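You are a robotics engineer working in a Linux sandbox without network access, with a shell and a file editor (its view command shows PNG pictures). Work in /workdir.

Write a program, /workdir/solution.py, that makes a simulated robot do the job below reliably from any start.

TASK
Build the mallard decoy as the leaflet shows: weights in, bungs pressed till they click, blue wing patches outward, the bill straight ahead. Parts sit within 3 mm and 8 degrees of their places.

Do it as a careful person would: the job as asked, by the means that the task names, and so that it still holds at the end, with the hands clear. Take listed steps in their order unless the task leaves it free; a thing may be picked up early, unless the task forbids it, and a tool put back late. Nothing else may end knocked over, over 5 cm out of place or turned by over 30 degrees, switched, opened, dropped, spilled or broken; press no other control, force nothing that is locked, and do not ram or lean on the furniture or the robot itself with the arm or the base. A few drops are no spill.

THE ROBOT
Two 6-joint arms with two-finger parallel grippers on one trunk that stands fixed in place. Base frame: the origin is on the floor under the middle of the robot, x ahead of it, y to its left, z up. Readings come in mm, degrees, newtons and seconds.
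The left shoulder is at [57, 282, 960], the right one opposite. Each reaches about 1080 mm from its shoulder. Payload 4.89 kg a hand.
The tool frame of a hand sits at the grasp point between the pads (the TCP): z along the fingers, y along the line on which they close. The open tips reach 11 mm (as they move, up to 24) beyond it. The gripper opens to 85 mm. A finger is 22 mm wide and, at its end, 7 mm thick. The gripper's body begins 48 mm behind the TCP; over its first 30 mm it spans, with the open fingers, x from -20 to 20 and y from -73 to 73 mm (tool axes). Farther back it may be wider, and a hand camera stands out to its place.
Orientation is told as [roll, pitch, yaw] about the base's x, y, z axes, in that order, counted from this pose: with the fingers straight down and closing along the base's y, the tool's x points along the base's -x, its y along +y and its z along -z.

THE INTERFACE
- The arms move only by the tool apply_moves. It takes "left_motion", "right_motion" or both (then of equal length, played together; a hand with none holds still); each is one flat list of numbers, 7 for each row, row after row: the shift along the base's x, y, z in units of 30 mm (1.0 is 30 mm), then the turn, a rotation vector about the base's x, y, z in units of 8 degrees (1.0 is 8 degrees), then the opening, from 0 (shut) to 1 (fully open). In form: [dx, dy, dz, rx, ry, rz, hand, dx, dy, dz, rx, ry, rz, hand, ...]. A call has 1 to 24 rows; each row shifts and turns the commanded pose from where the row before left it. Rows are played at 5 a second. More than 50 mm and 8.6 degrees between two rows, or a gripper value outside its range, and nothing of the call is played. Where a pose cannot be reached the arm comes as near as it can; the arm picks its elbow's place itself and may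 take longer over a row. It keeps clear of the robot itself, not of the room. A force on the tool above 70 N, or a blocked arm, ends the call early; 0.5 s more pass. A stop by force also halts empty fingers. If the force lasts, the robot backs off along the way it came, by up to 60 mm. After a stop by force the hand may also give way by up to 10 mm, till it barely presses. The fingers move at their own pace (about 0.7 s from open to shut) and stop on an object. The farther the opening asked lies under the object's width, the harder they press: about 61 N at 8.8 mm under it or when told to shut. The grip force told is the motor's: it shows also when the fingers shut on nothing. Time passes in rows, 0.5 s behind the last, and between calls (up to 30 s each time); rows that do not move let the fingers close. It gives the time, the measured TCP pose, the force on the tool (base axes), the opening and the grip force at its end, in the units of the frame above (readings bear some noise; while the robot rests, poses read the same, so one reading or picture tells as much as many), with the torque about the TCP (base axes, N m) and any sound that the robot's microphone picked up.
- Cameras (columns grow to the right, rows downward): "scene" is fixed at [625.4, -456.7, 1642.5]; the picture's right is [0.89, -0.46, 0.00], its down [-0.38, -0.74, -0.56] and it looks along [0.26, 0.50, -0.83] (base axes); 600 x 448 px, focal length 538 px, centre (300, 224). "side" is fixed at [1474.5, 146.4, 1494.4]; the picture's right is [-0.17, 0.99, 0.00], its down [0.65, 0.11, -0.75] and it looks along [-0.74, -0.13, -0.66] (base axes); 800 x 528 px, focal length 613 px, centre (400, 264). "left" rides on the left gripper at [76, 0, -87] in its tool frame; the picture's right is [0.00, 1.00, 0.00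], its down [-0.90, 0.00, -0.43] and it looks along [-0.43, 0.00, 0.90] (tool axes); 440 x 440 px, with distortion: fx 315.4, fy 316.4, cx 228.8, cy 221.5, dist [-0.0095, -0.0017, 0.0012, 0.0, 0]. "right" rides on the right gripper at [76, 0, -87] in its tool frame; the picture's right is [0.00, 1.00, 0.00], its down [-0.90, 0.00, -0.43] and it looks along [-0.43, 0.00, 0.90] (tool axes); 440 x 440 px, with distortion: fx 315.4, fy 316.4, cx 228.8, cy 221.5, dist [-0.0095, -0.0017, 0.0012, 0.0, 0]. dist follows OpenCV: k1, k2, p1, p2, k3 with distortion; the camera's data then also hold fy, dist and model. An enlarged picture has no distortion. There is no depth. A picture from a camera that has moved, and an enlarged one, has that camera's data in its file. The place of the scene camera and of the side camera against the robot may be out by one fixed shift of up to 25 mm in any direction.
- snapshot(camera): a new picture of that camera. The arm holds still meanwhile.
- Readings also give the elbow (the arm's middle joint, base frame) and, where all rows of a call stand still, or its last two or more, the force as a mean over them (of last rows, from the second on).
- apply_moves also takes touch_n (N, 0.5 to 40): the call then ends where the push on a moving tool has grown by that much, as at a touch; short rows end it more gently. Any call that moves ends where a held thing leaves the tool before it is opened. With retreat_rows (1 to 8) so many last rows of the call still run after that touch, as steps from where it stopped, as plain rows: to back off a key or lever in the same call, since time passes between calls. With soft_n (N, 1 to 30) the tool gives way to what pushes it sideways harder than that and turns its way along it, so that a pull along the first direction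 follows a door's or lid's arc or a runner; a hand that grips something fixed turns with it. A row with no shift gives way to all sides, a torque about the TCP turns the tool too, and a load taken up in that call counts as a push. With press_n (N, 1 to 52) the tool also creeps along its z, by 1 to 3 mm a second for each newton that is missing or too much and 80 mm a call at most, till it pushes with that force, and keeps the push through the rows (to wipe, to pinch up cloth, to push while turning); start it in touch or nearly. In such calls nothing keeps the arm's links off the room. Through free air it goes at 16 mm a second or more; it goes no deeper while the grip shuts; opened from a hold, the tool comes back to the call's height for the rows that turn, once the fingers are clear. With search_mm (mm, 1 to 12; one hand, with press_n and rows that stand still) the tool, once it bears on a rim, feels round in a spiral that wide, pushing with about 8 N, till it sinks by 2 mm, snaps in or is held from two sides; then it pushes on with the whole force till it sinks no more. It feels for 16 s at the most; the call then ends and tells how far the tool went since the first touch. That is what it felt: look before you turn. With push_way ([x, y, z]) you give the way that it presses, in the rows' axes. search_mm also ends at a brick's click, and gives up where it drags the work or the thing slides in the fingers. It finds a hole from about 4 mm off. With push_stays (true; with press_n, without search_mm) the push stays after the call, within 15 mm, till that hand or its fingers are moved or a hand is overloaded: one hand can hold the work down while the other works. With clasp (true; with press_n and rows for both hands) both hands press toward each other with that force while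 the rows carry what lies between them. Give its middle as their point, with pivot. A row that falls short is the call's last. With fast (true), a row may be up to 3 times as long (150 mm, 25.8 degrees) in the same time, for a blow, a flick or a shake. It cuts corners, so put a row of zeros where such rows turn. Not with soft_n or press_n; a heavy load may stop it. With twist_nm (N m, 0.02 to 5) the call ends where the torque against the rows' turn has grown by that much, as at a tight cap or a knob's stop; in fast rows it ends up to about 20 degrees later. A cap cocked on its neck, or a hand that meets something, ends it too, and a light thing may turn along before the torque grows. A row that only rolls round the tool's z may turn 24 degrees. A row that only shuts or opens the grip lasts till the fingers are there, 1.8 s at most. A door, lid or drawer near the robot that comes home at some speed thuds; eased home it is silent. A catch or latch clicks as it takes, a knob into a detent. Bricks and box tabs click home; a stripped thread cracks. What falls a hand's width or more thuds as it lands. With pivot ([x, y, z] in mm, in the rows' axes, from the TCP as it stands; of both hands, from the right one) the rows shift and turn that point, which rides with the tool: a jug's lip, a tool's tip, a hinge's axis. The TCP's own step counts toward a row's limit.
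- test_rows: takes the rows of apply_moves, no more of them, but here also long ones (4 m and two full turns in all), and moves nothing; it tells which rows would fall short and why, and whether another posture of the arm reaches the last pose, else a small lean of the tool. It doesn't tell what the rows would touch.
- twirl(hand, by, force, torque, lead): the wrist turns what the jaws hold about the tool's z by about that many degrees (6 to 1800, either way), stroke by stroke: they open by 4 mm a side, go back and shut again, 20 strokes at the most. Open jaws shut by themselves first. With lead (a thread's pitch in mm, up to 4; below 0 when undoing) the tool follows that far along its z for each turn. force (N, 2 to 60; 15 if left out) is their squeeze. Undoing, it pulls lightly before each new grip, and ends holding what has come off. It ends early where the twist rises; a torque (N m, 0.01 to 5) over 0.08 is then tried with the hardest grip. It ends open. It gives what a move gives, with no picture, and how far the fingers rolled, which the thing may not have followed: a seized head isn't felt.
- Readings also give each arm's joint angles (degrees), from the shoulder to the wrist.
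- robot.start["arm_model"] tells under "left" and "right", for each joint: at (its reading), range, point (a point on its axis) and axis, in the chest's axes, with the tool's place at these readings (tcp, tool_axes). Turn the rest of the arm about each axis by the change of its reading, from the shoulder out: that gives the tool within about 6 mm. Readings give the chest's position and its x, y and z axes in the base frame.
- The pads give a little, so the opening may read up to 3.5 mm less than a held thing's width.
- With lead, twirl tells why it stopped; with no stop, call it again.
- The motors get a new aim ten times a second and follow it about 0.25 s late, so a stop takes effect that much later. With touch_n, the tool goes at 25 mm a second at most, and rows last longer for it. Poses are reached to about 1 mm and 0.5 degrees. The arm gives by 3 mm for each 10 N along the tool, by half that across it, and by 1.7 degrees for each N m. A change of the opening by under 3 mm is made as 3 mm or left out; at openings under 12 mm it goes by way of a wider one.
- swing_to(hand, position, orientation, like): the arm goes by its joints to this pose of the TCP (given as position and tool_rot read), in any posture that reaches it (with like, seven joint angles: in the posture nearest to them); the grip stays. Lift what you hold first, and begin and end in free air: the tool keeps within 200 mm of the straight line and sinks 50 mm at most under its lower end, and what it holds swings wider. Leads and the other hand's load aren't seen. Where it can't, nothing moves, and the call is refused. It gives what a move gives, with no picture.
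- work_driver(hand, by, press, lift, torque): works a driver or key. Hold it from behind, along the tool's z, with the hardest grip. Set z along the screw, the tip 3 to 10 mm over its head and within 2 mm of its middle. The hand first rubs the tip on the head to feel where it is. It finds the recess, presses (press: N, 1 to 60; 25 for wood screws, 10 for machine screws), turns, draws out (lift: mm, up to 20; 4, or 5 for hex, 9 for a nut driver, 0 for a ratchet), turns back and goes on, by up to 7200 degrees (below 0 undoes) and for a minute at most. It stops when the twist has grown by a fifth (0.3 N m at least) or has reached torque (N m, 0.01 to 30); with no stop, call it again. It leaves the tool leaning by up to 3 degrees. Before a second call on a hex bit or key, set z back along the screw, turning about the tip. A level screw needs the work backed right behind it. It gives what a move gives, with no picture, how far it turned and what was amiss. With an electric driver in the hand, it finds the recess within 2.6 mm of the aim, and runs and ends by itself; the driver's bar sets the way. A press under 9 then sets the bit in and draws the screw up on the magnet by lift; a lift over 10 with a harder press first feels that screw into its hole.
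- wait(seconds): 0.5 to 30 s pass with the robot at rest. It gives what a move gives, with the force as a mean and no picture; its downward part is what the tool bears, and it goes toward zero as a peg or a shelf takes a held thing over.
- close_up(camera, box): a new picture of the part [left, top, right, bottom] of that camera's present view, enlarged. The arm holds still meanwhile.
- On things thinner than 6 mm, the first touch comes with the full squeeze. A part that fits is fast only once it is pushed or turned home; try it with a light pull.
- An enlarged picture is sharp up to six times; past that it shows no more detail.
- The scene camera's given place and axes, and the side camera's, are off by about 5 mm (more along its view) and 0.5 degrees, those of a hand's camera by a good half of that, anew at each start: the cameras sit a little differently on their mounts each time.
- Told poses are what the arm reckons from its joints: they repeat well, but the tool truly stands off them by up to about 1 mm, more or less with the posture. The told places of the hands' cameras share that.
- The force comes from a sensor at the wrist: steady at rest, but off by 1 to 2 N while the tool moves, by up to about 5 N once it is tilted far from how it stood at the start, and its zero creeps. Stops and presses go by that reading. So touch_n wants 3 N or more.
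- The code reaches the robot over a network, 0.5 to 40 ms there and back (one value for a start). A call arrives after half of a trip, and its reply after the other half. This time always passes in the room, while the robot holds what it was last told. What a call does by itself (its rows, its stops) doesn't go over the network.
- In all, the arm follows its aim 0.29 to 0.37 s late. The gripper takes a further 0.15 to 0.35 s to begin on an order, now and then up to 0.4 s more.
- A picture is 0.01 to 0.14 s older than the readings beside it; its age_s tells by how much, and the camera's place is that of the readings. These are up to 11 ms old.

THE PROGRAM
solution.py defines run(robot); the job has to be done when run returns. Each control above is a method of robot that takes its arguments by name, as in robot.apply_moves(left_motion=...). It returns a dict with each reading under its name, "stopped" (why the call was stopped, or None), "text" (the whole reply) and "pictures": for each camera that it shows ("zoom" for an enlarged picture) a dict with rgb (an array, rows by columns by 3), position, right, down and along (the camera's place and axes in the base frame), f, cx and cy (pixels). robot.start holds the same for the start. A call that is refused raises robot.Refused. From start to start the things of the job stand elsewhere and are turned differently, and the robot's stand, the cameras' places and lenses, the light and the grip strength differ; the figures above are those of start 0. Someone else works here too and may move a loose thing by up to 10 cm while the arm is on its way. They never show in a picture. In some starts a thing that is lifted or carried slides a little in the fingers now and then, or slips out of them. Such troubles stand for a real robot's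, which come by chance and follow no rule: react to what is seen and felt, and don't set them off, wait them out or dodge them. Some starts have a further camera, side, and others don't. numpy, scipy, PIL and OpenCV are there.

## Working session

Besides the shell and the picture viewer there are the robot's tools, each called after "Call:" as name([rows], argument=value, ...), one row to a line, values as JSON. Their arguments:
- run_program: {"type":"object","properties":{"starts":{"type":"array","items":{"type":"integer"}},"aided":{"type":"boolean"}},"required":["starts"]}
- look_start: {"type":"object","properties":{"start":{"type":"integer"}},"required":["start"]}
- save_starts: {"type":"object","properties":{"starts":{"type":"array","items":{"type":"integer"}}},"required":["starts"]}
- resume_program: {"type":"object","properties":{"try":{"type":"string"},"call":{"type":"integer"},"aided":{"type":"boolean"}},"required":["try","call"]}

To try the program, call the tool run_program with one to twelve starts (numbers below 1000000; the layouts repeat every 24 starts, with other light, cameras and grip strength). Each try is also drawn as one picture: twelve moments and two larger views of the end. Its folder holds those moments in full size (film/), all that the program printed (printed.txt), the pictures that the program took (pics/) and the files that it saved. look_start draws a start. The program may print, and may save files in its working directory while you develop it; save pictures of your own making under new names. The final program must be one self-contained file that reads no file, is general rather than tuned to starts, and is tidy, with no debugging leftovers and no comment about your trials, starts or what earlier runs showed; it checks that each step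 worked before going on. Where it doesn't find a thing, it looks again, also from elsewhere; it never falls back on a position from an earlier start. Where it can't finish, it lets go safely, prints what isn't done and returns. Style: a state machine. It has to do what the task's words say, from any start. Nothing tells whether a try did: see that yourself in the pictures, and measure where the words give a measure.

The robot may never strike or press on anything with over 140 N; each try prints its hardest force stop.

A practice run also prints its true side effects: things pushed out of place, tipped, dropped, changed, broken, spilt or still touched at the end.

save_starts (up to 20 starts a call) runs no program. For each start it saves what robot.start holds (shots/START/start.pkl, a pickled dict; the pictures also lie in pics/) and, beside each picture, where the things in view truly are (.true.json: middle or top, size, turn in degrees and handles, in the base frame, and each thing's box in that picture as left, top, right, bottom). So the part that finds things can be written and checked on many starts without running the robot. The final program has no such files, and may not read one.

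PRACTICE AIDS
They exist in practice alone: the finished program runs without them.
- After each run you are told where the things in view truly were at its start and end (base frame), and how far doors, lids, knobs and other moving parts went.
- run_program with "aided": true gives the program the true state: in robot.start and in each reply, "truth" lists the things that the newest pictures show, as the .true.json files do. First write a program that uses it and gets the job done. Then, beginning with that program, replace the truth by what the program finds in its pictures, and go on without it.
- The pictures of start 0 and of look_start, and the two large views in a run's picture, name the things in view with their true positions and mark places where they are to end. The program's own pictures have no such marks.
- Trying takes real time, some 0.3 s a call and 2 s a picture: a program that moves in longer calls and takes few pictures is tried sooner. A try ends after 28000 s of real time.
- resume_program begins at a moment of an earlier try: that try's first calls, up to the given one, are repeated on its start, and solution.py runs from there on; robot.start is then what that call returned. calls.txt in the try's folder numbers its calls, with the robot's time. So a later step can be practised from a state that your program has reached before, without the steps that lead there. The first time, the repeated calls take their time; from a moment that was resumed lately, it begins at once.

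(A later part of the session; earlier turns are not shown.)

Call:
run_program(starts=[48,49,51,53,55,57,58,18,19,60], aided=true)

```text
start 48: the program ran to its end; ended at 2212 s after 897 calls; force stops 0; side effects: dc collar on the floor; picture: runs/020_start48/film.png
truly, at the start (base frame, mm): decoy body middle [875.0, 189.0, 775.0], turned 91.0 degrees; ballast weight middle [677.0, 354.0, 755.0], turned -16.0 degrees; left wing middle [698.0, -175.0, 754.0], turned 131.0 degrees; ballast weight middle [703.0, -5.0, 755.0], turned -172.0 degrees; right wing middle [865.0, -175.0, 754.0], turned -73.0 degrees; decoy tail middle [845.0, 388.0, 756.0], turned -117.0 degrees; neck dowel middle [716.0, -67.0, 771.0], turned -89.0 degrees; neck ring middle [757.0, 139.0, 744.0], turned -79.0 degrees; decoy head middle [1043.0, -207.0, 772.0], turned -60.0 degrees; wooden bung middle [897.0, -31.0, 749.0], turned 9.0 degrees; wooden bung middle [655.0, 145.0, 749.0], turned -42.0 degrees; dowel block middle [716.0, -67.0, 750.0], turned -89.0 degrees
truly, at the end (base frame, mm): decoy body middle [875.0, 189.0, 775.0], turned 92.0 degrees; ballast weight middle [843.0, 204.0, 775.0], turned 114.0 degrees; left wing middle [844.0, 177.0, 814.0], turned 92.0 degrees; ballast weight middle [906.0, 206.0, 775.0], turned -146.0 degrees; right wing middle [906.0, 178.0, 814.0], turned 91.0 degrees; decoy tail middle [878.0, 77.0, 816.0], turned 92.0 degrees; neck dowel middle [873.0, 277.0, 804.0], turned -62.0 degrees; neck ring middle [729.0, 2474.0, 4.0], turned -151.0 degrees; decoy head middle [1043.0, -207.0, 772.0], turned -60.0 degrees; wooden bung middle [843.0, 204.0, 802.0], turned 25.0 degrees; wooden bung middle [905.0, 205.0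, 802.0], turned -85.0 degrees
Not done: ring, head
 CALIBRATE SURVEY |weight: pick <thud> <inject> RECOVER SURVEY PEER EXAMINE ok pick <inject> RECOVER SURVEY PEER EXAMINE ok PEER |bung: pick <thud> <inject> RECOVER SURVEY EXAMINE ok pick <thud> <inject> RECOVER SURVEY EXAMINE pick HAND_OVER CARRY SET_DOWN ok |tail: pick <thud> <inject> RECOVER SURVEY EXAMINE pick HAND_OVER CARRY SET_DOWN ok |left: pick <inject> RECOVER SURVEY EXAMINE ok |right: pick SET_DOWN ok |dowel: pick <thud> <inject> RECOVER SURVEY EXAMINE pick HAND_OVER CARRY SET_DOWN ok |ring: pick <thud> <inject> RECOVER <thud> SURVEY SURVEY SURVEY SURVEY SURVEY SURVEY SURVEY SURVEY GIVE_UP

start 49: the program ran to its end; ended at 1123 s after 482 calls; force stops 0; side effects: none; picture: runs/020_start49/film.png
truly, at the start (base frame, mm): decoy body middle [913.0, -126.0, 775.0], turned -98.0 degrees; ballast weight middle [799.0, 168.0, 755.0], turned 77.0 degrees; left wing middle [703.0, -425.0, 754.0], turned 163.0 degrees; ballast weight middle [772.0, -28.0, 755.0], turned 0.0 degrees; right wing middle [833.0, -486.0, 754.0], turned -66.0 degrees; decoy tail middle [937.0, 153.0, 756.0], turned -2.0 degrees; neck dowel middle [741.0, -275.0, 771.0], turned -83.0 degrees; neck ring middle [694.0, -58.0, 744.0], turned -44.0 degrees; decoy head middle [855.0, -346.0, 772.0], turned 7.0 degrees; wooden bung middle [766.0, -146.0, 749.0], turned -87.0 degrees; wooden bung middle [671.0, 158.0, 749.0], turned 54.0 degrees
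truly, at the end (base frame, mm): decoy body middle [912.0, -126.0, 775.0], turned -98.0 degrees; ballast weight middle [941.0, -146.0, 775.0], turned 33.0 degrees; left wing middle [945.0, -119.0, 814.0], turned -98.0 degrees; ballast weight middle [879.0, -137.0, 775.0], turned 135.0 degrees; right wing middle [883.0, -110.0, 814.0], turned -99.0 degrees; decoy tail middle [929.0, -15.0, 816.0], turned -98.0 degrees; neck dowel middle [900.0, -212.0, 804.0], turned -51.0 degrees; neck ring middle [900.0, -212.0, 806.0], turned -64.0 degrees; decoy head middle [896.0, -242.0, 842.0], turned -98.0 degrees; wooden bung middle [879.0, -137.0, 802.0], turned -84.0 degrees; wooden bung middle [941.0, -146.0, 802.0], turned -1.0 degrees
The decoy is built.
 CALIBRATE SURVEY |weight: pick <inject> RECOVER SURVEY PEER EXAMINE ok ok |bung: pick <inject> RECOVER SURVEY EXAMINE pick SET_DOWN ok ok |tail: pick <inject> RECOVER SURVEY EXAMINE pick HAND_OVER CARRY SET_DOWN ok |left: ok |right: ok |dowel: pick <thud> <inject> RECOVER SURVEY EXAMINE pick SET_DOWN ok |ring: ok |head: pick <thud> <inject> RECOVER SURVEY EXAMINE ok INSPECT FINISH

start 51: the program ran to its end; ended at 894 s after 348 calls; force stops 0; side effects: none; picture: runs/020_start51/film.png
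truly, at the start (base frame, mm): decoy body middle [870.0, -16.0, 775.0], turned -90.0 degrees; ballast weight middle [736.0, 48.0, 755.0], turned -118.0 degrees; left wing middle [851.0, -433.0, 754.0], turned -92.0 degrees; ballast weight middle [651.0, 221.0, 755.0], turned -143.0 degrees; right wing middle [814.0, -248.0, 754.0], turned 78.0 degrees; decoy tail middle [901.0, 205.0, 756.0], turned 12.0 degrees; neck dowel middle [709.0, -224.0, 771.0], turned -64.0 degrees; neck ring middle [751.0, 360.0, 744.0], turned 134.0 degrees; decoy head middle [991.0, 26.0, 772.0], turned -84.0 degrees; wooden bung middle [750.0, -137.0, 749.0], turned 124.0 degrees; wooden bung middle [788.0, 224.0, 749.0], turned 111.0 degrees; dowel block middle [709.0, -224.0, 750.0], turned -64.0 degrees
truly, at the end (base frame, mm): decoy body middle [870.0, -16.0, 775.0], turned -90.0 degrees; ballast weight middle [901.0, -32.0, 775.0], turned 157.0 degrees; left wing middle [851.0, -433.0, 754.0], turned -92.0 degrees; ballast weight middle [839.0, -31.0, 775.0], turned -21.0 degrees; right wing middle [814.0, -248.0, 754.0], turned 78.0 degrees; decoy tail middle [901.0, 205.0, 756.0], turned 12.0 degrees; neck dowel middle [709.0, -224.0, 771.0], turned -64.0 degrees; neck ring middle [751.0, 360.0, 744.0], turned 134.0 degrees; decoy head middle [994.0, 27.0, 772.0], turned -80.0 degrees; wooden bung middle [952.0, 3.0, 751.0], turned 174.0 degrees; wooden bung middle [901.0, -32.0, 802.0], turned 166.0 degrees
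Not done: bung, tail, left wing, right wing, dowel, ring, head
 CALIBRATE SURVEY |weight: ok pick <inject> RECOVER SURVEY PEER EXAMINE ok |bung: pick <inject> RECOVER SURVEY EXAMINE ok SURVEY SURVEY SURVEY EXAMINE SURVEY SURVEY SURVEY EXAMINE SURVEY SURVEY GIVE_UP

start 53: the program ran to its end; ended at 1771 s after 688 calls; force stops 0; side effects: dc tail on the floor; picture: runs/020_start53/film.png
truly, at the start (base frame, mm): decoy body middle [854.0, 1.0, 775.0], turned -94.0 degrees; ballast weight middle [776.0, 363.0, 755.0], turned -20.0 degrees; left wing middle [724.0, -391.0, 754.0], turned 14.0 degrees; ballast weight middle [967.0, 152.0, 755.0], turned 119.0 degrees; right wing middle [872.0, -260.0, 754.0], turned 85.0 degrees; decoy tail middle [874.0, 205.0, 756.0], turned -162.0 degrees; neck dowel middle [702.0, -149.0, 771.0], turned -91.0 degrees; neck ring middle [728.0, 182.0, 744.0], turned -139.0 degrees; decoy head middle [682.0, -236.0, 772.0], turned -157.0 degrees; wooden bung middle [876.0, 283.0, 749.0], turned -153.0 degrees; wooden bung middle [965.0, 202.0, 749.0], turned 54.0 degrees; dowel block middle [702.0, -149.0, 750.0], turned -91.0 degrees
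truly, at the end (base frame, mm): decoy body middle [854.0, 1.0, 775.0], turned -94.0 degrees; ballast weight middle [822.0, -12.0, 775.0], turned -15.0 degrees; left wing middle [724.0, -391.0, 754.0], turned 14.0 degrees; ballast weight middle [884.0, -17.0, 775.0], turned 125.0 degrees; right wing middle [872.0, -260.0, 754.0], turned 85.0 degrees; decoy tail middle [564.0, -250.0, 13.0], turned 71.0 degrees; neck dowel middle [702.0, -149.0, 771.0], turned -91.0 degrees; neck ring middle [728.0, 182.0, 744.0], turned -139.0 degrees; decoy head middle [682.0, -236.0, 772.0], turned -157.0 degrees; wooden bung middle [822.0, -12.0, 802.0], turned -163.0 degrees; wooden bung middle [884.0, -17.0, 802.0], turned 40.0 degrees
Not done: tail, left wing, right wing, dowel, ring, head
 CALIBRATE SURVEY |weight: pick <thud> <inject> RECOVER SURVEY PEER EXAMINE ok pick <inject> RECOVER SURVEY PEER EXAMINE ok PEER |bung: pick <thud> <inject> RECOVER SURVEY EXAMINE ok pick <inject> RECOVER SURVEY EXAMINE pick HAND_OVER CARRY put |tail: pick <inject> RECOVER SURVEY EXAMINE pick HAND_OVER <slip> <thud> <thud> RECOVER SURVEY EXAMINE EXAMINE EXAMINE EXAMINE SURVEY EXAMINE EXAMINE SURVEY SURVEY SURVEY EXAMINE SURVEY SURVEY GIVE_UP

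start 55: the program ran to its end; ended at 1126 s after 469 calls; force stops 0; side effects: none; picture: runs/020_start55/film.png
truly, at the start (base frame, mm): decoy body middle [867.0, 93.0, 775.0], turned -89.0 degrees; ballast weight middle [689.0, 209.0, 755.0], turned 5.0 degrees; left wing middle [722.0, -186.0, 754.0], turned 142.0 degrees; ballast weight middle [760.0, 72.0, 755.0], turned -179.0 degrees; right wing middle [763.0, -336.0, 754.0], turned 59.0 degrees; decoy tail middle [998.0, 29.0, 756.0], turned -44.0 degrees; neck dowel middle [699.0, -34.0, 771.0], turned -120.0 degrees; neck ring middle [903.0, 330.0, 744.0], turned 15.0 degrees; decoy head middle [975.0, -111.0, 772.0], turned -148.0 degrees; wooden bung middle [887.0, 460.0, 749.0], turned 146.0 degrees; wooden bung middle [793.0, 338.0, 749.0], turned 37.0 degrees; dowel block middle [699.0, -34.0, 750.0], turned -120.0 degrees
truly, at the end (base frame, mm): decoy body middle [867.0, 93.0, 775.0], turned -89.0 degrees; ballast weight middle [898.0, 78.0, 775.0], turned -150.0 degrees; left wing middle [898.0, 106.0, 814.0], turned -89.0 degrees; ballast weight middle [836.0, 78.0, 775.0], turned -57.0 degrees; right wing middle [836.0, 105.0, 814.0], turned -89.0 degrees; decoy tail middle [866.0, 205.0, 816.0], turned -89.0 degrees; neck dowel middle [869.0, 6.0, 804.0], turned 122.0 degrees; neck ring middle [869.0, 5.0, 805.0], turned -121.0 degrees; decoy head middle [869.0, -24.0, 842.0], turned -90.0 degrees; wooden bung middle [898.0, 78.0, 802.0], turned 65.0 degrees; wooden bung middle [836.0, 77.0, 802.0], turned -63.0 degrees
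The decoy is built.
 CALIBRATE SURVEY |weight: pick <inject> RECOVER SURVEY PEER EXAMINE ok pick <thud> <inject> RECOVER SURVEY PEER EXAMINE ok |bung: ok pick <inject> RECOVER SURVEY EXAMINE pick HAND_OVER CARRY put |tail: ok |left: ok |right: pick <inject> RECOVER SURVEY EXAMINE ok |dowel: ok |ring: ok |head: pick <inject> RECOVER SURVEY EXAMINE ok INSPECT FINISH

start 57: the program ran to its end; ended at 1209 s after 487 calls; force stops 0; side effects: none; picture: runs/020_start57/film.png
truly, at the start (base frame, mm): decoy body middle [850.0, -76.0, 775.0], turned 81.0 degrees; ballast weight middle [640.0, 52.0, 755.0], turned -110.0 degrees; left wing middle [721.0, -396.0, 754.0], turned 92.0 degrees; ballast weight middle [972.0, 170.0, 755.0], turned 4.0 degrees; right wing middle [800.0, -400.0, 754.0], turned -104.0 degrees; decoy tail middle [742.0, 240.0, 756.0], turned 168.0 degrees; neck dowel middle [696.0, -217.0, 771.0], turned -104.0 degrees; neck ring middle [869.0, 178.0, 744.0], turned 140.0 degrees; decoy head middle [683.0, -73.0, 772.0], turned -165.0 degrees; wooden bung middle [681.0, 143.0, 749.0], turned 176.0 degrees; wooden bung middle [933.0, 244.0, 749.0], turned 14.0 degrees; dowel block middle [696.0, -217.0, 750.0], turned -104.0 degrees
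truly, at the end (base frame, mm): decoy body middle [849.0, -77.0, 775.0], turned 81.0 degrees; ballast weight middle [821.0, -56.0, 775.0], turned -158.0 degrees; left wing middle [759.0, -393.0, 750.0], turned 75.0 degrees; ballast weight middle [883.0, -66.0, 775.0], turned -97.0 degrees; right wing middle [803.0, -401.0, 754.0], turned -104.0 degrees; decoy tail middle [832.0, -187.0, 816.0], turned 81.0 degrees; neck dowel middle [696.0, -217.0, 771.0], turned -104.0 degrees; neck ring middle [869.0, 178.0, 744.0], turned 140.0 degrees; decoy head middle [683.0, -73.0, 772.0], turned -165.0 degrees; wooden bung middle [821.0, -57.0, 802.0], turned 73.0 degrees; wooden bung middle [882.0, -66.0, 802.0], turned -10.0 degrees
Not done: left wing, right wing, dowel, ring, head
 CALIBRATE SURVEY |weight: pick <inject> RECOVER SURVEY PEER EXAMINE ok pick <inject> RECOVER SURVEY PEER EXAMINE pick SET_DOWN ok |bung: ok pick <inject> RECOVER SURVEY EXAMINE pick HAND_OVER CARRY put |tail: ok |left: pick <inject> RECOVER SURVEY EXAMINE SURVEY SURVEY EXAMINE SURVEY SURVEY SURVEY EXAMINE SURVEY SURVEY GIVE_UP

start 58: the program ran to its end; ended at 1315 s after 535 calls; force stops 0; side effects: none; picture: runs/020_start58/film.png
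truly, at the start (base frame, mm): decoy body middle [921.0, 5.0, 775.0], turned 89.0 degrees; ballast weight middle [689.0, 232.0, 755.0], turned -167.0 degrees; left wing middle [803.0, -349.0, 754.0], turned 25.0 degrees; ballast weight middle [745.0, 422.0, 755.0], turned -124.0 degrees; right wing middle [798.0, -202.0, 754.0], turned -90.0 degrees; decoy tail middle [917.0, 268.0, 756.0], turned 101.0 degrees; neck dowel middle [718.0, -93.0, 771.0], turned -96.0 degrees; neck ring middle [665.0, 59.0, 744.0], turned 60.0 degrees; decoy head middle [768.0, 75.0, 772.0], turned 153.0 degrees; wooden bung middle [703.0, 187.0, 749.0], turned 52.0 degrees; wooden bung middle [882.0, 422.0, 749.0], turned -158.0 degrees; dowel block middle [718.0, -93.0, 750.0], turned -96.0 degrees
truly, at the end (base frame, mm): decoy body middle [921.0, 5.0, 775.0], turned 89.0 degrees; ballast weight middle [889.0, 21.0, 775.0], turned 84.0 degrees; left wing middle [803.0, -349.0, 754.0], turned 25.0 degrees; ballast weight middle [951.0, 19.0, 775.0], turned -159.0 degrees; right wing middle [798.0, -202.0, 754.0], turned -90.0 degrees; decoy tail middle [806.0, 466.0, 753.0], turned -130.0 degrees; neck dowel middle [718.0, -93.0, 771.0], turned -96.0 degrees; neck ring middle [665.0, 59.0, 744.0], turned 60.0 degrees; decoy head middle [768.0, 75.0, 772.0], turned 152.0 degrees; wooden bung middle [952.0, 20.0, 802.0], turned -42.0 degrees; wooden bung middle [890.0, 21.0, 802.0], turned -60.0 degrees
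Not done: tail, left wing, right wing, dowel, ring, head
 CALIBRATE SURVEY |weight: pick <inject> RECOVER SURVEY PEER EXAMINE ok pick <thud> <inject> RECOVER SURVEY PEER EXAMINE ok PEER |bung: ok pick <inject> RECOVER SURVEY EXAMINE pick HAND_OVER CARRY SET_DOWN ok |tail: pick <thud> <inject> RECOVER SURVEY EXAMINE FETCH GRASP <slip> EXAMINE FETCH GRASP EXAMINE FETCH GRASP EXAMINE FETCH GRASP EXAMINE FETCH GRASP EXAMINE FETCH GRASP <slip> EXAMINE FETCH GRASP <slip> EXAMINE FETCH GRASP EXAMINE FETCH GRASP EXAMINE FETCH GRASP <slip> EXAMINE FETCH GRASP <slip> EXAMINE FETCH GRASP EXAMINE FETCH GRASP EXAMINE FETCH GRASP <slip> EXAMINE GIVE_UP

start 18: the program ran to its end; ended at 1818 s after 742 calls; force stops 0; side effects: none; picture: runs/020_start18/film.png
truly, at the start (base frame, mm): decoy body middle [911.0, -58.0, 775.0], turned -115.0 degrees; ballast weight middle [799.0, 145.0, 755.0], turned -149.0 degrees; left wing middle [697.0, 8.0, 754.0], turned -12.0 degrees; ballast weight middle [731.0, 204.0, 755.0], turned -99.0 degrees; right wing middle [719.0, -324.0, 754.0], turned 62.0 degrees; decoy tail middle [809.0, 333.0, 756.0], turned 51.0 degrees; neck dowel middle [708.0, -195.0, 771.0], turned -59.0 degrees; neck ring middle [850.0, 231.0, 744.0], turned -125.0 degrees; decoy head middle [963.0, -359.0, 772.0], turned 101.0 degrees; wooden bung middle [716.0, 78.0, 749.0], turned -167.0 degrees; wooden bung middle [917.0, 192.0, 749.0], turned -110.0 degrees; dowel block middle [708.0, -195.0, 750.0], turned -59.0 degrees
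truly, at the end (base frame, mm): decoy body middle [911.0, -58.0, 775.0], turned -115.0 degrees; ballast weight middle [932.0, -86.0, 775.0], turned -168.0 degrees; left wing middle [944.0, -61.0, 814.0], turned -115.0 degrees; ballast weight middle [876.0, -59.0, 775.0], turned 79.0 degrees; right wing middle [888.0, -35.0, 814.0], turned -115.0 degrees; decoy tail middle [958.0, 43.0, 816.0], turned -115.0 degrees; neck dowel middle [874.0, -137.0, 804.0], turned 169.0 degrees; neck ring middle [874.0, -137.0, 805.0], turned -11.0 degrees; decoy head middle [861.0, -164.0, 842.0], turned -115.0 degrees; wooden bung middle [876.0, -59.0, 802.0], turned 91.0 degrees; wooden bung middle [932.0, -85.0, 802.0], turned -81.0 degrees
The decoy is built.
 CALIBRATE SURVEY |weight: pick <inject> RECOVER SURVEY PEER EXAMINE ok pick <inject> RECOVER SURVEY PEER EXAMINE pick <slip> RECOVER SURVEY PEER EXAMINE ok PEER |bung: pick <thud> <inject> RECOVER SURVEY EXAMINE ok pick HAND_OVER <slip> <thud> RECOVER SURVEY EXAMINE ok PRESS CHECK |tail: pick <inject> RECOVER SURVEY EXAMINE pick SET_DOWN ok |left: ok |right: pick <inject> RECOVER SURVEY EXAMINE pick HAND_OVER CARRY HAND_OVER CARRY SET_DOWN ok |dowel: pick <inject> RECOVER SURVEY EXAMINE ok |ring: pick <thud> <inject> RECOVER SURVEY EXAMINE pick SET_DOWN ok |head: pick <inject> RECOVER SURVEY EXAMINE pick HAND_OVER CARRY HAND_OVER CARRY SET_DOWN ok INSPECT FINISH

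start 19: the program ran to its end; ended at 1497 s after 621 calls; force stops 0; side effects: none; picture: runs/020_start19/film.png
truly, at the start (base frame, mm): decoy body middle [874.0, 10.0, 775.0], turned -90.0 degrees; ballast weight middle [716.0, 254.0, 755.0], turned -122.0 degrees; left wing middle [694.0, -233.0, 754.0], turned 15.0 degrees; ballast weight middle [646.0, -59.0, 755.0], turned -59.0 degrees; right wing middle [781.0, -352.0, 754.0], turned 14.0 degrees; decoy tail middle [907.0, 253.0, 756.0], turned -125.0 degrees; neck dowel middle [705.0, -129.0, 771.0], turned -98.0 degrees; neck ring middle [1010.0, -44.0, 744.0], turned -137.0 degrees; decoy head middle [1040.0, -206.0, 772.0], turned 110.0 degrees; wooden bung middle [723.0, 75.0, 749.0], turned 19.0 degrees; wooden bung middle [670.0, 5.0, 749.0], turned -99.0 degrees
truly, at the end (base frame, mm): decoy body middle [873.0, 9.0, 775.0], turned -90.0 degrees; ballast weight middle [842.0, -6.0, 775.0], turned -126.0 degrees; left wing middle [904.0, 20.0, 814.0], turned -90.0 degrees; ballast weight middle [903.0, -6.0, 775.0], turned -47.0 degrees; right wing middle [842.0, 21.0, 814.0], turned -90.0 degrees; decoy tail middle [873.0, 121.0, 816.0], turned -90.0 degrees; neck dowel middle [873.0, -77.0, 804.0], turned 47.0 degrees; neck ring middle [873.0, -78.0, 805.0], turned -82.0 degrees; decoy head middle [873.0, -107.0, 842.0], turned -90.0 degrees; wooden bung middle [842.0, -6.0, 802.0], turned 161.0 degrees; wooden bung middle [904.0, -7.0, 802.0], turned 128.0 degrees
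The decoy is built.
 CALIBRATE SURVEY |weight: pick <inject> RECOVER SURVEY PEER EXAMINE ok ok |bung: pick <slip> RECOVER SURVEY EXAMINE ok pick <thud> <inject> RECOVER SURVEY EXAMINE ok |tail: ok |left: pick <inject> RECOVER SURVEY EXAMINE ok |right: pick <thud> <inject> RECOVER SURVEY EXAMINE pick HAND_OVER CARRY SET_DOWN ok |dowel: pick <inject> RECOVER SURVEY EXAMINE pick HAND_OVER CARRY put |ring: FETCH GRASP EXAMINE pick <inject> RECOVER SURVEY EXAMINE ok |head: FETCH pick SET_DOWN CARRY SET_DOWN pick ALIGN SEAT <stopped in row 4 (right hand): it sank and bears again, or is held from > CHECK INSPECT FINISH

start 60: the program ran to its end; ended at 1606 s after 671 calls; force stops 0; side effects: none; picture: runs/020_start60/film.png
truly, at the start (base frame, mm): decoy body middle [915.0, 104.0, 775.0], turned -114.0 degrees; ballast weight middle [647.0, 108.0, 755.0], turned 0.0 degrees; left wing middle [675.0, -299.0, 754.0], turned 129.0 degrees; ballast weight middle [709.0, 256.0, 755.0], turned 48.0 degrees; right wing middle [832.0, -299.0, 754.0], turned 86.0 degrees; decoy tail middle [716.0, 102.0, 756.0], turned -152.0 degrees; neck dowel middle [686.0, -32.0, 771.0], turned -87.0 degrees; neck ring middle [917.0, 368.0, 744.0], turned -6.0 degrees; decoy head middle [988.0, -152.0, 772.0], turned -3.0 degrees; wooden bung middle [797.0, 334.0, 749.0], turned 93.0 degrees; wooden bung middle [669.0, 318.0, 749.0], turned -56.0 degrees; dowel block middle [686.0, -32.0, 750.0], turned -87.0 degrees
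truly, at the end (base frame, mm): decoy body middle [914.0, 108.0, 775.0], turned -115.0 degrees; ballast weight middle [936.0, 82.0, 775.0], turned 124.0 degrees; left wing middle [947.0, 106.0, 814.0], turned -113.0 degrees; ballast weight middle [880.0, 107.0, 775.0], turned -18.0 degrees; right wing middle [891.0, 132.0, 814.0], turned -116.0 degrees; decoy tail middle [960.0, 210.0, 816.0], turned -115.0 degrees; neck dowel middle [878.0, 28.0, 804.0], turned -99.0 degrees; neck ring middle [894.0, 56.0, 805.0], turned -65.0 degrees; decoy head middle [988.0, -152.0, 772.0], turned -3.0 degrees; wooden bung middle [936.0, 82.0, 802.0], turned -102.0 degrees; wooden bung middle [879.0, 107.0, 802.0], turned -131.0 degrees
Not done: ring, head
 CALIBRATE SURVEY |weight: pick <inject> RECOVER SURVEY PEER EXAMINE ok pick <inject> RECOVER SURVEY PEER EXAMINE ok |bung: pick <inject> RECOVER SURVEY EXAMINE pick HAND_OVER CARRY SET_DOWN ok ok |tail: ok |left: ok |right: pick <inject> RECOVER SURVEY EXAMINE ok |dowel: pick <thud> <inject> RECOVER SURVEY EXAMINE pick SET_DOWN ok |ring: pick <inject> RECOVER SURVEY EXAMINE FETCH GRASP EXAMINE FETCH GRASP EXAMINE SURVEY SURVEY EXAMINE SURVEY SURVEY SURVEY EXAMINE SURVEY SURVEY GIVE_UP
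```

```bash
cd /workdir; show(){ grep -n -E "^==|plan |carry |INJECT|examined|fetch|found|shut|at grasp|taker|load |TRUTH [a-z ]* d[0-9]* t[0-9/]*$|!!|~~" runs/020_start$1/log.txt | grep -v "== PLAN" | grep -v "dowel block\|body found" | awk "/INJECT/{n++} n>=$2" | cut -c1-200 | head -$3; }; echo 51; show 51 2 60; echo; echo 57; show 57 4 30
```

```text
51
139:INJECT at [898.6 -33.7 874.9]
140:== RECOVER bung   [call 118 t 265.3 cpu 49]
141:== SURVEY bung   [call 119 t 267.2 cpu 49]
153:    found bung q 0.59 s 963 at [953.37   3.86 751.28] tilt 62 True
156:== EXAMINE bung   [call 139 t 313.8 cpu 57]
164:    examined: q 0.68 moved 4 0.93 n 882 at [951.9    2.87 751.25] tilt 69 of 29
165:    TRUTH bung d0 t70/69
167:    plan left Errand.SEAT cost 3.0 part [787.28 223.88 739.56   0.     0.   -84.26] grip [ -3.79   0.    35.88   0.   -15.     0.  ]
168:== FETCH bung   [call 149 t 337.7 cpu 75]
169:    #57 fetch: 0.93 n 381 [ 0.88  0.21 -0.05 -0.    0.01 -0.  ]
170:== GRASP bung   [call 151 t 358.6 cpu 76]
171:    at grasp: off [-0.05 -0.41  0.02 -0.09 -0.11  0.04] force [0.1 0.1 0.2] None
172:    shut: 23.5 of 23.8 force [-0.2  0.3  0.7] [-0.08 -0.41 -0.08 -0.09 -0.11  0.04]
173:== CARRY bung   [call 154 t 365.6 cpu 76]
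174:    load 0.5: 0.95 n 300 [ 0.1  -0.39  0.22 -0.14 -0.24 -0.04]
176:    carry Errand.SEAT cost 2.0
177:== ALIGN bung   [call 156 t 370.0 cpu 76]
178:    load 0.5: 0.88 n 156 [-0.04  0.02  0.09 -0.17  0.    0.14]
182:    load 0.5: 0.91 n 286 [ 0.02 -0.02 -0.03  0.19 -0.03 -0.12]
186:== SEAT bung   [call 159 t 372.2 cpu 76]
191:      ~~ heard: snap
195:== CHECK bung   [call 169 t 391.0 cpu 77]
200:== SURVEY bung   [call 170 t 391.0 cpu 78]
214:== SURVEY bung   [call 191 t 440.1 cpu 87]
228:== SURVEY bung   [call 210 t 484.4 cpu 95]
240:    found head q 0.85 s 17707 at [993.06  26.59 770.89] tilt 165 True
241:    found right wing q 0.74 s 10272 at [ 814.66 -248.63  757.07] tilt 11 True
242:    found tail q 0.92 s 8790 at [900.2  204.82 754.93] tilt 0 True
243:    found left wing q 0.81 s 8228 at [ 850.45 -433.14  756.13] tilt 10 True
244:    found ring q 0.66 s 2516 at [751.18 359.13 744.99] tilt 177 True
245:    found bung q 0.60 s 980 at [954.1    3.54 751.55] tilt 64 True
248:== EXAMINE bung   [call 229 t 530.8 cpu 110]
256:    examined: q 0.74 moved 1 0.78 n 765 at [951.87   3.8  751.42] tilt 69 of 41
257:    TRUTH bung d1 t70/69
259:== SURVEY bung   [call 239 t 561.4 cpu 132]
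271:    found head q 0.84 s 18569 at [993.47  26.81 766.78] tilt 162 True
272:    found right wing q 0.75 s 11350 at [ 814.32 -247.94  757.1 ] tilt 9 True
273:    found tail q 0.92 s 11200 at [900.84 205.02 755.78] tilt 1 True
274:    found left wing q 0.80 s 8153 at [ 851.37 -433.19  756.96] tilt 11 True
275:    found ring q 0.63 s 2013 at [751.79 359.65 746.95] tilt 170 True
278:== SURVEY bung   [call 259 t 624.0 cpu 151]
290:    found head q 0.83 s 17415 at [992.73  27.38 769.41] tilt 164 True
291:    found right wing q 0.76 s 10408 at [ 814.1  -248.68  756.92] tilt 11 True
292:    found tail q 0.92 s 8642 at [901.34 205.01 754.93] tilt 0 True
293:    found left wing q 0.83 s 7920 at [ 851.17 -432.6   757.96] tilt 10 True
294:    found ring q 0.67 s 2581 at [751.94 359.99 745.19] tilt 176 True
297:== SURVEY bung   [call 278 t 679.9 cpu 166]
309:    found head q 0.81 s 16930 at [993.16  27.49 766.94] tilt 167 True
310:    found right wing q 0.78 s 10697 at [ 814.58 -248.51  754.92] tilt 5 True
311:    found tail q 0.92 s 10646 at [901.21 205.02 755.99] tilt 2 True
312:    found left wing q 0.81 s 8064 at [ 851.19 -433.11  755.54] tilt 8 True
313:    found ring q 0.62 s 2033 at [752.58 359.9  746.38] tilt 175 True
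314:    found bung q 0.52 s 958 at [952.52   5.69 754.11] tilt 127 True
317:== EXAMINE bung   [call 297 t 730.4 cpu 181]
325:    examined: q 0.79 moved 4 0.87 n 879 at [951.97   2.75 751.28] tilt 70 of 32
326:    TRUTH bung d0 t70/70
328:== SURVEY bung   [call 307 t 761.5 cpu 200]
340:    found head q 0.84 s 16684 at [992.03  27.12 772.36] tilt 161 True
341:    found right wing q 0.73 s 9995 at [ 814.68 -247.    756.2 ] tilt 6 True
342:    found left wing q 0.82 s 7740 at [ 850.78 -432.48  756.66] tilt 8 True

57
334:INJECT at [ 720.4 -373.3  882.4]
335:== RECOVER left wing   [call 295 t 676.0 cpu 112]
336:== SURVEY left wing   [call 296 t 677.9 cpu 112]
348:    found left wing q 0.61 s 7131 at [ 764.76 -393.    755.51] tilt 151 True
351:== EXAMINE left wing   [call 316 t 724.0 cpu 120]
359:    examined: q 0.66 moved 8 0.89 n 653 at [ 759.08 -393.11  750.27] tilt 161 of 26
360:    TRUTH left wing d0 t161/161
362:== SURVEY left wing   [call 328 t 755.6 cpu 138]
376:== SURVEY left wing   [call 348 t 810.1 cpu 148]
388:    found head q 0.75 s 13153 at [683.96 -73.75 766.66] tilt 168 True
389:    found right wing q 0.81 s 10209 at [ 802.15 -402.3   756.34] tilt 3 True
390:    found left wing q 0.68 s 7748 at [ 763.34 -393.68  754.49] tilt 162 True
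391:    found ring q 0.68 s 2564 at [870.08 176.48 744.67] tilt 0 True
394:== EXAMINE left wing   [call 367 t 858.5 cpu 160]
402:    examined: q 0.73 moved 6 0.91 n 653 at [ 759.06 -393.17  750.14] tilt 161 of 25
403:    TRUTH left wing d0 t161/161
405:== SURVEY left wing   [call 376 t 883.5 cpu 177]
417:    found head q 0.74 s 8027 at [681.43 -74.03 767.35] tilt 166 True
418:    found right wing q 0.83 s 7015 at [ 802.29 -403.01  755.18] tilt 2 True
419:    found ring q 0.59 s 3230 at [869.39 176.42 746.89] tilt 174 True
422:== SURVEY left wing   [call 396 t 939.9 cpu 190]
434:    found head q 0.81 s 13768 at [682.52 -73.99 767.91] tilt 168 True
435:    found right wing q 0.78 s 9121 at [ 802.07 -403.11  755.41] tilt 1 True
436:    found ring q 0.64 s 2975 at [869.96 176.53 745.84] tilt 177 True
439:== SURVEY left wing   [call 415 t 991.0 cpu 203]
451:    found right wing q 0.77 s 6985 at [ 802.41 -402.23  759.87] tilt 8 True
452:    found head q 0.70 s 6587 at [682.62 -71.38 772.49] tilt 177 True
453:    found left wing q 0.66 s 5568 at [ 756.74 -393.1   753.98] tilt 152 True
454:    found ring q 0.59 s 3255 at [870.3  177.17 746.19] tilt 176 True
457:== EXAMINE left wing   [call 434 t 1039.4 cpu 216]
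```

```bash
cd /workdir; show(){ grep -n -E "^==|plan |carry |INJECT|examined|fetch|found|shut|at grasp|taker|load |TRUTH [a-z ]* d[0-9]* t[0-9/]*$|!!|~~" runs/020_start$1/log.txt | grep -v "== PLAN" | grep -v "dowel block\|body found" | awk "/INJECT/{n++} n>=$2" | cut -c1-200 | head -$3; }; echo 58; show 58 4 50; echo; echo 53; show 53 5 30; echo 60;  show 60 6 50
```

```text
58
307:INJECT at [905.6 275.8 863.5]
308:== RECOVER tail   [call 278 t 629.8 cpu 109]
309:== SURVEY tail   [call 279 t 631.6 cpu 109]
321:    found tail q 0.76 s 5717 at [859.75 386.33 753.54] tilt 36 True
324:== EXAMINE tail   [call 298 t 672.4 cpu 117]
332:    examined: q 0.80 moved 1 0.84 n 638 at [858.15 387.68 752.93] tilt 172 of 25
333:    TRUTH tail d0 t171/172
335:    plan left Errand.HAND_OVER cost 31.4 part [867.19 370.52 766.17 150.08 -97.46 -13.27] grip [  -0.2    -2.74  -20.83 -110.4   110.4    29.58]
336:== FETCH tail   [call 309 t 699.9 cpu 131]
337:    #113 fetch: 0.87 n 215 [ 0.22 -0.51  0.47 -0.01 -0.14  0.14]
338:== GRASP tail   [call 312 t 723.8 cpu 131]
339:    at grasp: off [-0.24 -0.12  0.43 -0.12 -0.05  0.13] force [-0.1  0.4  0.9] None
340:      !! stopped: stopped in row 1 (left hand): the held thing left the tool; the commanded pose is now the measured one
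341:    shut: 0.0 of 34.2 force [0.5 0.8 3.7] [-2.93  0.32 -4.59 -0.37 -0.56  0.16]
343:== EXAMINE tail   [call 316 t 732.0 cpu 131]
351:    examined: q 0.74 moved 4 0.87 n 656 at [853.57 388.56 752.89] tilt 171 of 30
352:    TRUTH tail d1 t171/171
354:    plan left Errand.HAND_OVER cost 31.8 part [863.01 371.56 766.04 151.26 -95.73 -13.57] grip [  -0.2    -2.74  -20.83 -110.4  -110.4   -29.58]
355:== FETCH tail   [call 326 t 745.1 cpu 146]
356:    #120 fetch: 0.95 n 191 [-0.35 -0.11 -0.01 -0.01 -0.02  0.02]
357:== GRASP tail   [call 329 t 770.2 cpu 146]
358:    at grasp: off [-0.43 -0.2   0.45 -0.37  0.27 -0.1 ] force [-0.4  0.6  1.5] None
359:    shut: 0.0 of 34.2 force [ 2.   2.  11.6] [ 3.13 -1.05 -4.78 -0.21  0.57 -0.05]
361:== EXAMINE tail   [call 333 t 779.7 cpu 146]
369:    examined: q 0.75 moved 5 0.89 n 636 at [847.74 390.89 752.73] tilt 171 of 29
370:    TRUTH tail d0 t171/171
372:    plan left Errand.HAND_OVER cost 30.9 part [856.78 373.67 765.89 149.4  -97.86 -13.96] grip [  -0.2    -2.74  -20.83 -110.4   110.4    29.58]
373:== FETCH tail   [call 342 t 792.4 cpu 162]
374:    #127 fetch: 0.91 n 216 [-0.03 -0.29  0.14 -0.05 -0.03 -0.06]
375:== GRASP tail   [call 344 t 810.7 cpu 162]
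376:    at grasp: off [ 0.21 -1.01 -0.4   0.01 -0.08 -0.02] force [-0.2  0.8  1. ] None
377:    shut: 0.0 of 34.2 force [1.5 0.7 8.8] [-2.62 -0.35 -3.01 -0.15 -0.68 -0.01]
379:== EXAMINE tail   [call 348 t 819.7 cpu 162]
387:    examined: q 0.78 moved 5 0.79 n 651 at [842.19 393.28 752.91] tilt 171 of 36
388:    TRUTH tail d1 t171/171
390:    plan left Errand.HAND_OVER cost 31.6 part [851.89 376.45 766.1  150.51 -95.04 -14.09] grip [  -0.2    -2.74  -20.83 -110.4  -110.4   -29.58]
391:== FETCH tail   [call 358 t 835.5 cpu 176]
392:    #134 fetch: 0.93 n 188 [-0.31 -0.28 -0.04 -0.    0.01  0.  ]
393:== GRASP tail   [call 361 t 856.2 cpu 176]
394:    at grasp: off [ 0.45 -0.47 -0.68 -0.24 -0.05 -0.13] force [-0.1  0.6  1.2] None
395:    shut: 0.0 of 34.2 force [1.4 1.6 7.8] [ 2.99 -0.63 -4.05 -0.04  0.34 -0.18]
397:== EXAMINE tail   [call 365 t 865.1 cpu 176]
405:    examined: q 0.79 moved 4 0.83 n 635 at [837.38 395.55 752.95] tilt 171 of 30
406:    TRUTH tail d1 t171/171
408:    plan left Errand.HAND_OVER cost 31.4 part [ 845.64  377.93  766.08  147.95 -101.14  -13.81] grip [  -0.2    -2.74  -20.83 -110.4   110.4    29.58]
409:== FETCH tail   [call 374 t 877.7 cpu 189]
410:    #141 fetch: 0.91 n 215 [ 0.22 -0.53  0.45 -0.   -0.04  0.01]
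411:== GRASP tail   [call 376 t 894.5 cpu 190]
412:    at grasp: off [ 0.78  0.17 -0.21  0.07 -0.09 -0.24] force [-0.3  0.7  1.2] None
413:    shut: 0.0 of 34.2 force [1.2 0.5 9.5] [-2.8   0.09 -4.56  0.07 -0.09 -0.24]

53
330:INJECT at [861.5 100.3 870.4]
331:== RECOVER tail   [call 309 t 734.3 cpu 148]
332:== SURVEY tail   [call 310 t 736.1 cpu 148]
344:    found tail q 0.70 s 6194 at [871.87 214.31 752.51] tilt 29 True
347:== EXAMINE tail   [call 329 t 776.4 cpu 156]
355:    examined: q 0.76 moved 2 0.89 n 645 at [871.35 212.32 751.64] tilt 171 of 31
356:    TRUTH tail d2 t171/171
358:    plan left Errand.HAND_OVER cost 31.8 part [872.4  231.72 764.82 128.45 113.11  -2.25] grip [ -17.15   -0.03   -3.2    -0.   -150.     -0.  ]
359:== FETCH tail   [call 340 t 805.0 cpu 173]
360:    #125 fetch: 0.83 n 207 [-0.1   0.04 -0.45  0.02 -0.02  0.05]
361:== GRASP tail   [call 342 t 826.0 cpu 173]
362:    at grasp: off [-0.24  0.13 -0.29 -0.07  0.03 -0.09] force [ 1.2 -0.2 -1.2] None
363:    shut: 49.7 of 49.5 force [ 1.1 -0.2 -1.1] [-0.16  0.15 -0.48 -0.07  0.03 -0.09]
364:== CARRY tail   [call 345 t 833.1 cpu 173]
365:    load 0.5: 0.85 n 271 [ 0.04  0.16  0.14 -0.03 -0.03 -0.09]
366:    load 3: 0.83 n 271 [ 0.03  0.17  0.17 -0.06 -0.05 -0.08]
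367:    load 6: 0.83 n 271 [ 0.02  0.17  0.17 -0.07 -0.06 -0.08]
369:    carry Errand.HAND_OVER cost 28.0
370:== HAND_OVER tail   [call 346 t 833.1 cpu 174]
371:    load 0.5: 0.89 n 269 [-0.45  0.04 -0.48  1.58  0.39 -0.68]
373:    #128 taker
374:    #129 taker
375:    #130 taker sees 0.90 n 339 [-0.96  0.48  0.43  0.6   0.49 -0.17]
376:    at grasp: off [ 0.46 -0.1   0.35  0.23  0.15 -0.08] force [-0.2  0.   0.2] None
377:    shut: 69.8 of 70.1 force [-1.  -0.6  0.7] [ 0.45 -0.08 -0.23  0.43  0.15 -0.08]
378:      !! stopped: stopped in row 2 (right hand): the held thing left the tool; the commanded pose is now the measured one
379:      ~~ heard: thud
380:      ~~ heard: thud, thud
381:== RECOVER tail   [call 360 t 862.4 cpu 175]
382:== SURVEY tail   [call 361 t 864.2 cpu 175]
60
517:INJECT at [877.9  25.1 888.8]
518:== RECOVER ring   [call 443 t 1013.9 cpu 159]
519:== SURVEY ring   [call 444 t 1015.7 cpu 159]
531:    found ring q 0.71 s 2218 at [887.58  48.54 810.8 ] tilt 127 True
534:== EXAMINE ring   [call 464 t 1061.2 cpu 167]
542:    examined: q 0.52 moved 5 0.86 n 1174 at [886.41  48.84 806.22] tilt 0 of 27
543:    TRUTH ring d2 t0/0
545:    plan right Errand.SEAT cost 22.4 part [886.39  48.82 801.72  -0.08   0.48  65.33] grip [-15.04  -2.01  26.1    4.74 -44.97  -1.96]
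546:== FETCH ring   [call 474 t 1086.0 cpu 181]
547:    #181 fetch: 0.97 n 255 [-0.68  0.43  0.33 -0.12 -0.21 -0.  ]
548:== GRASP ring   [call 476 t 1103.7 cpu 181]
549:    at grasp: off [ 0.7  -0.47 -0.03  0.12 -0.23 -0.02] force [ 1.  -1.4  1.2] None
550:    shut: 11.7 of 39.7 force [-0.2 -3.9 14. ] [-4.25 -1.2  -5.96  0.38 -0.21 -0.16]
552:== EXAMINE ring   [call 480 t 1113.0 cpu 182]
560:    examined: q 0.60 moved 11 0.70 n 955 at [878.54  55.2  805.46] tilt 180 of 21
561:    TRUTH ring d1 t0/0
563:    plan left Errand.SEAT cost 14.8 part [878.57  55.19 800.96  -0.31  -0.13 115.01] grip [ 8.51  1.79 27.66 -4.89 29.98 -1.31]
564:== FETCH ring   [call 493 t 1137.9 cpu 194]
565:    #188 fetch: 0.98 n 407 [-0.2   0.47  0.66  0.   -0.01 -0.  ]
566:== GRASP ring   [call 495 t 1152.6 cpu 194]
567:    at grasp: off [-1.2   0.21 -0.32  0.01  0.09  0.07] force [ 0.  -1.1  1.4] None
568:    shut: 0.0 of 40.5 force [-2.8 -0.8 12.7] [ 2.81 -0.24 -5.6   0.11  0.5   0.2 ]
570:== EXAMINE ring   [call 499 t 1161.9 cpu 194]
578:    examined: q 0.35 moved 16 0.83 n 860 at [894.38  55.81 805.83] tilt 180 of 20
579:    TRUTH ring d1 t0/0
581:== SURVEY ring   [call 509 t 1177.5 cpu 207]
595:== SURVEY ring   [call 529 t 1228.5 cpu 217]
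607:    found head q 0.79 s 16828 at [ 989.08 -154.19  767.15] tilt 164 True
608:    found ring q 0.42 s 1784 at [894.61  55.4  805.42] tilt 154 True
611:== EXAMINE ring   [call 548 t 1275.2 cpu 226]
619:    examined: q 0.41 moved 2 0.88 n 1136 at [894.61  55.93 805.28] tilt 0 of 25
620:    TRUTH ring d1 t0/0
622:== SURVEY ring   [call 558 t 1298.8 cpu 242]
634:    found head q 0.84 s 23134 at [ 990.42 -153.21  767.91] tilt 166 True
637:== SURVEY ring   [call 579 t 1356.8 cpu 252]
649:    found head q 0.80 s 16671 at [ 989.24 -153.8   766.51] tilt 161 True
652:== SURVEY ring   [call 598 t 1404.4 cpu 262]
664:    found head q 0.81 s 23142 at [ 989.88 -153.21  766.63] tilt 169 True
665:    found ring q 0.59 s 2429 at [895.9   56.24 806.66] tilt 53 True
668:== EXAMINE ring   [call 617 t 1449.4 cpu 272]
676:    examined: q 0.57 moved 4 0.89 n 921 at [894.69  55.85 804.92] tilt 180 of 22
677:    TRUTH ring d1 t0/0
679:== SURVEY ring   [call 629 t 1483.8 cpu 286]
691:    found head q 0.81 s 16646 at [ 991.46 -153.79  768.26] tilt 170 True
694:== SURVEY ring   [call 650 t 1545.2 cpu 295]
706:    found head q 0.80 s 22785 at [ 989.77 -153.43  767.91] tilt 169 True
709:== GIVE_UP ring   [call 669 t 1589.1 cpu 306]
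```

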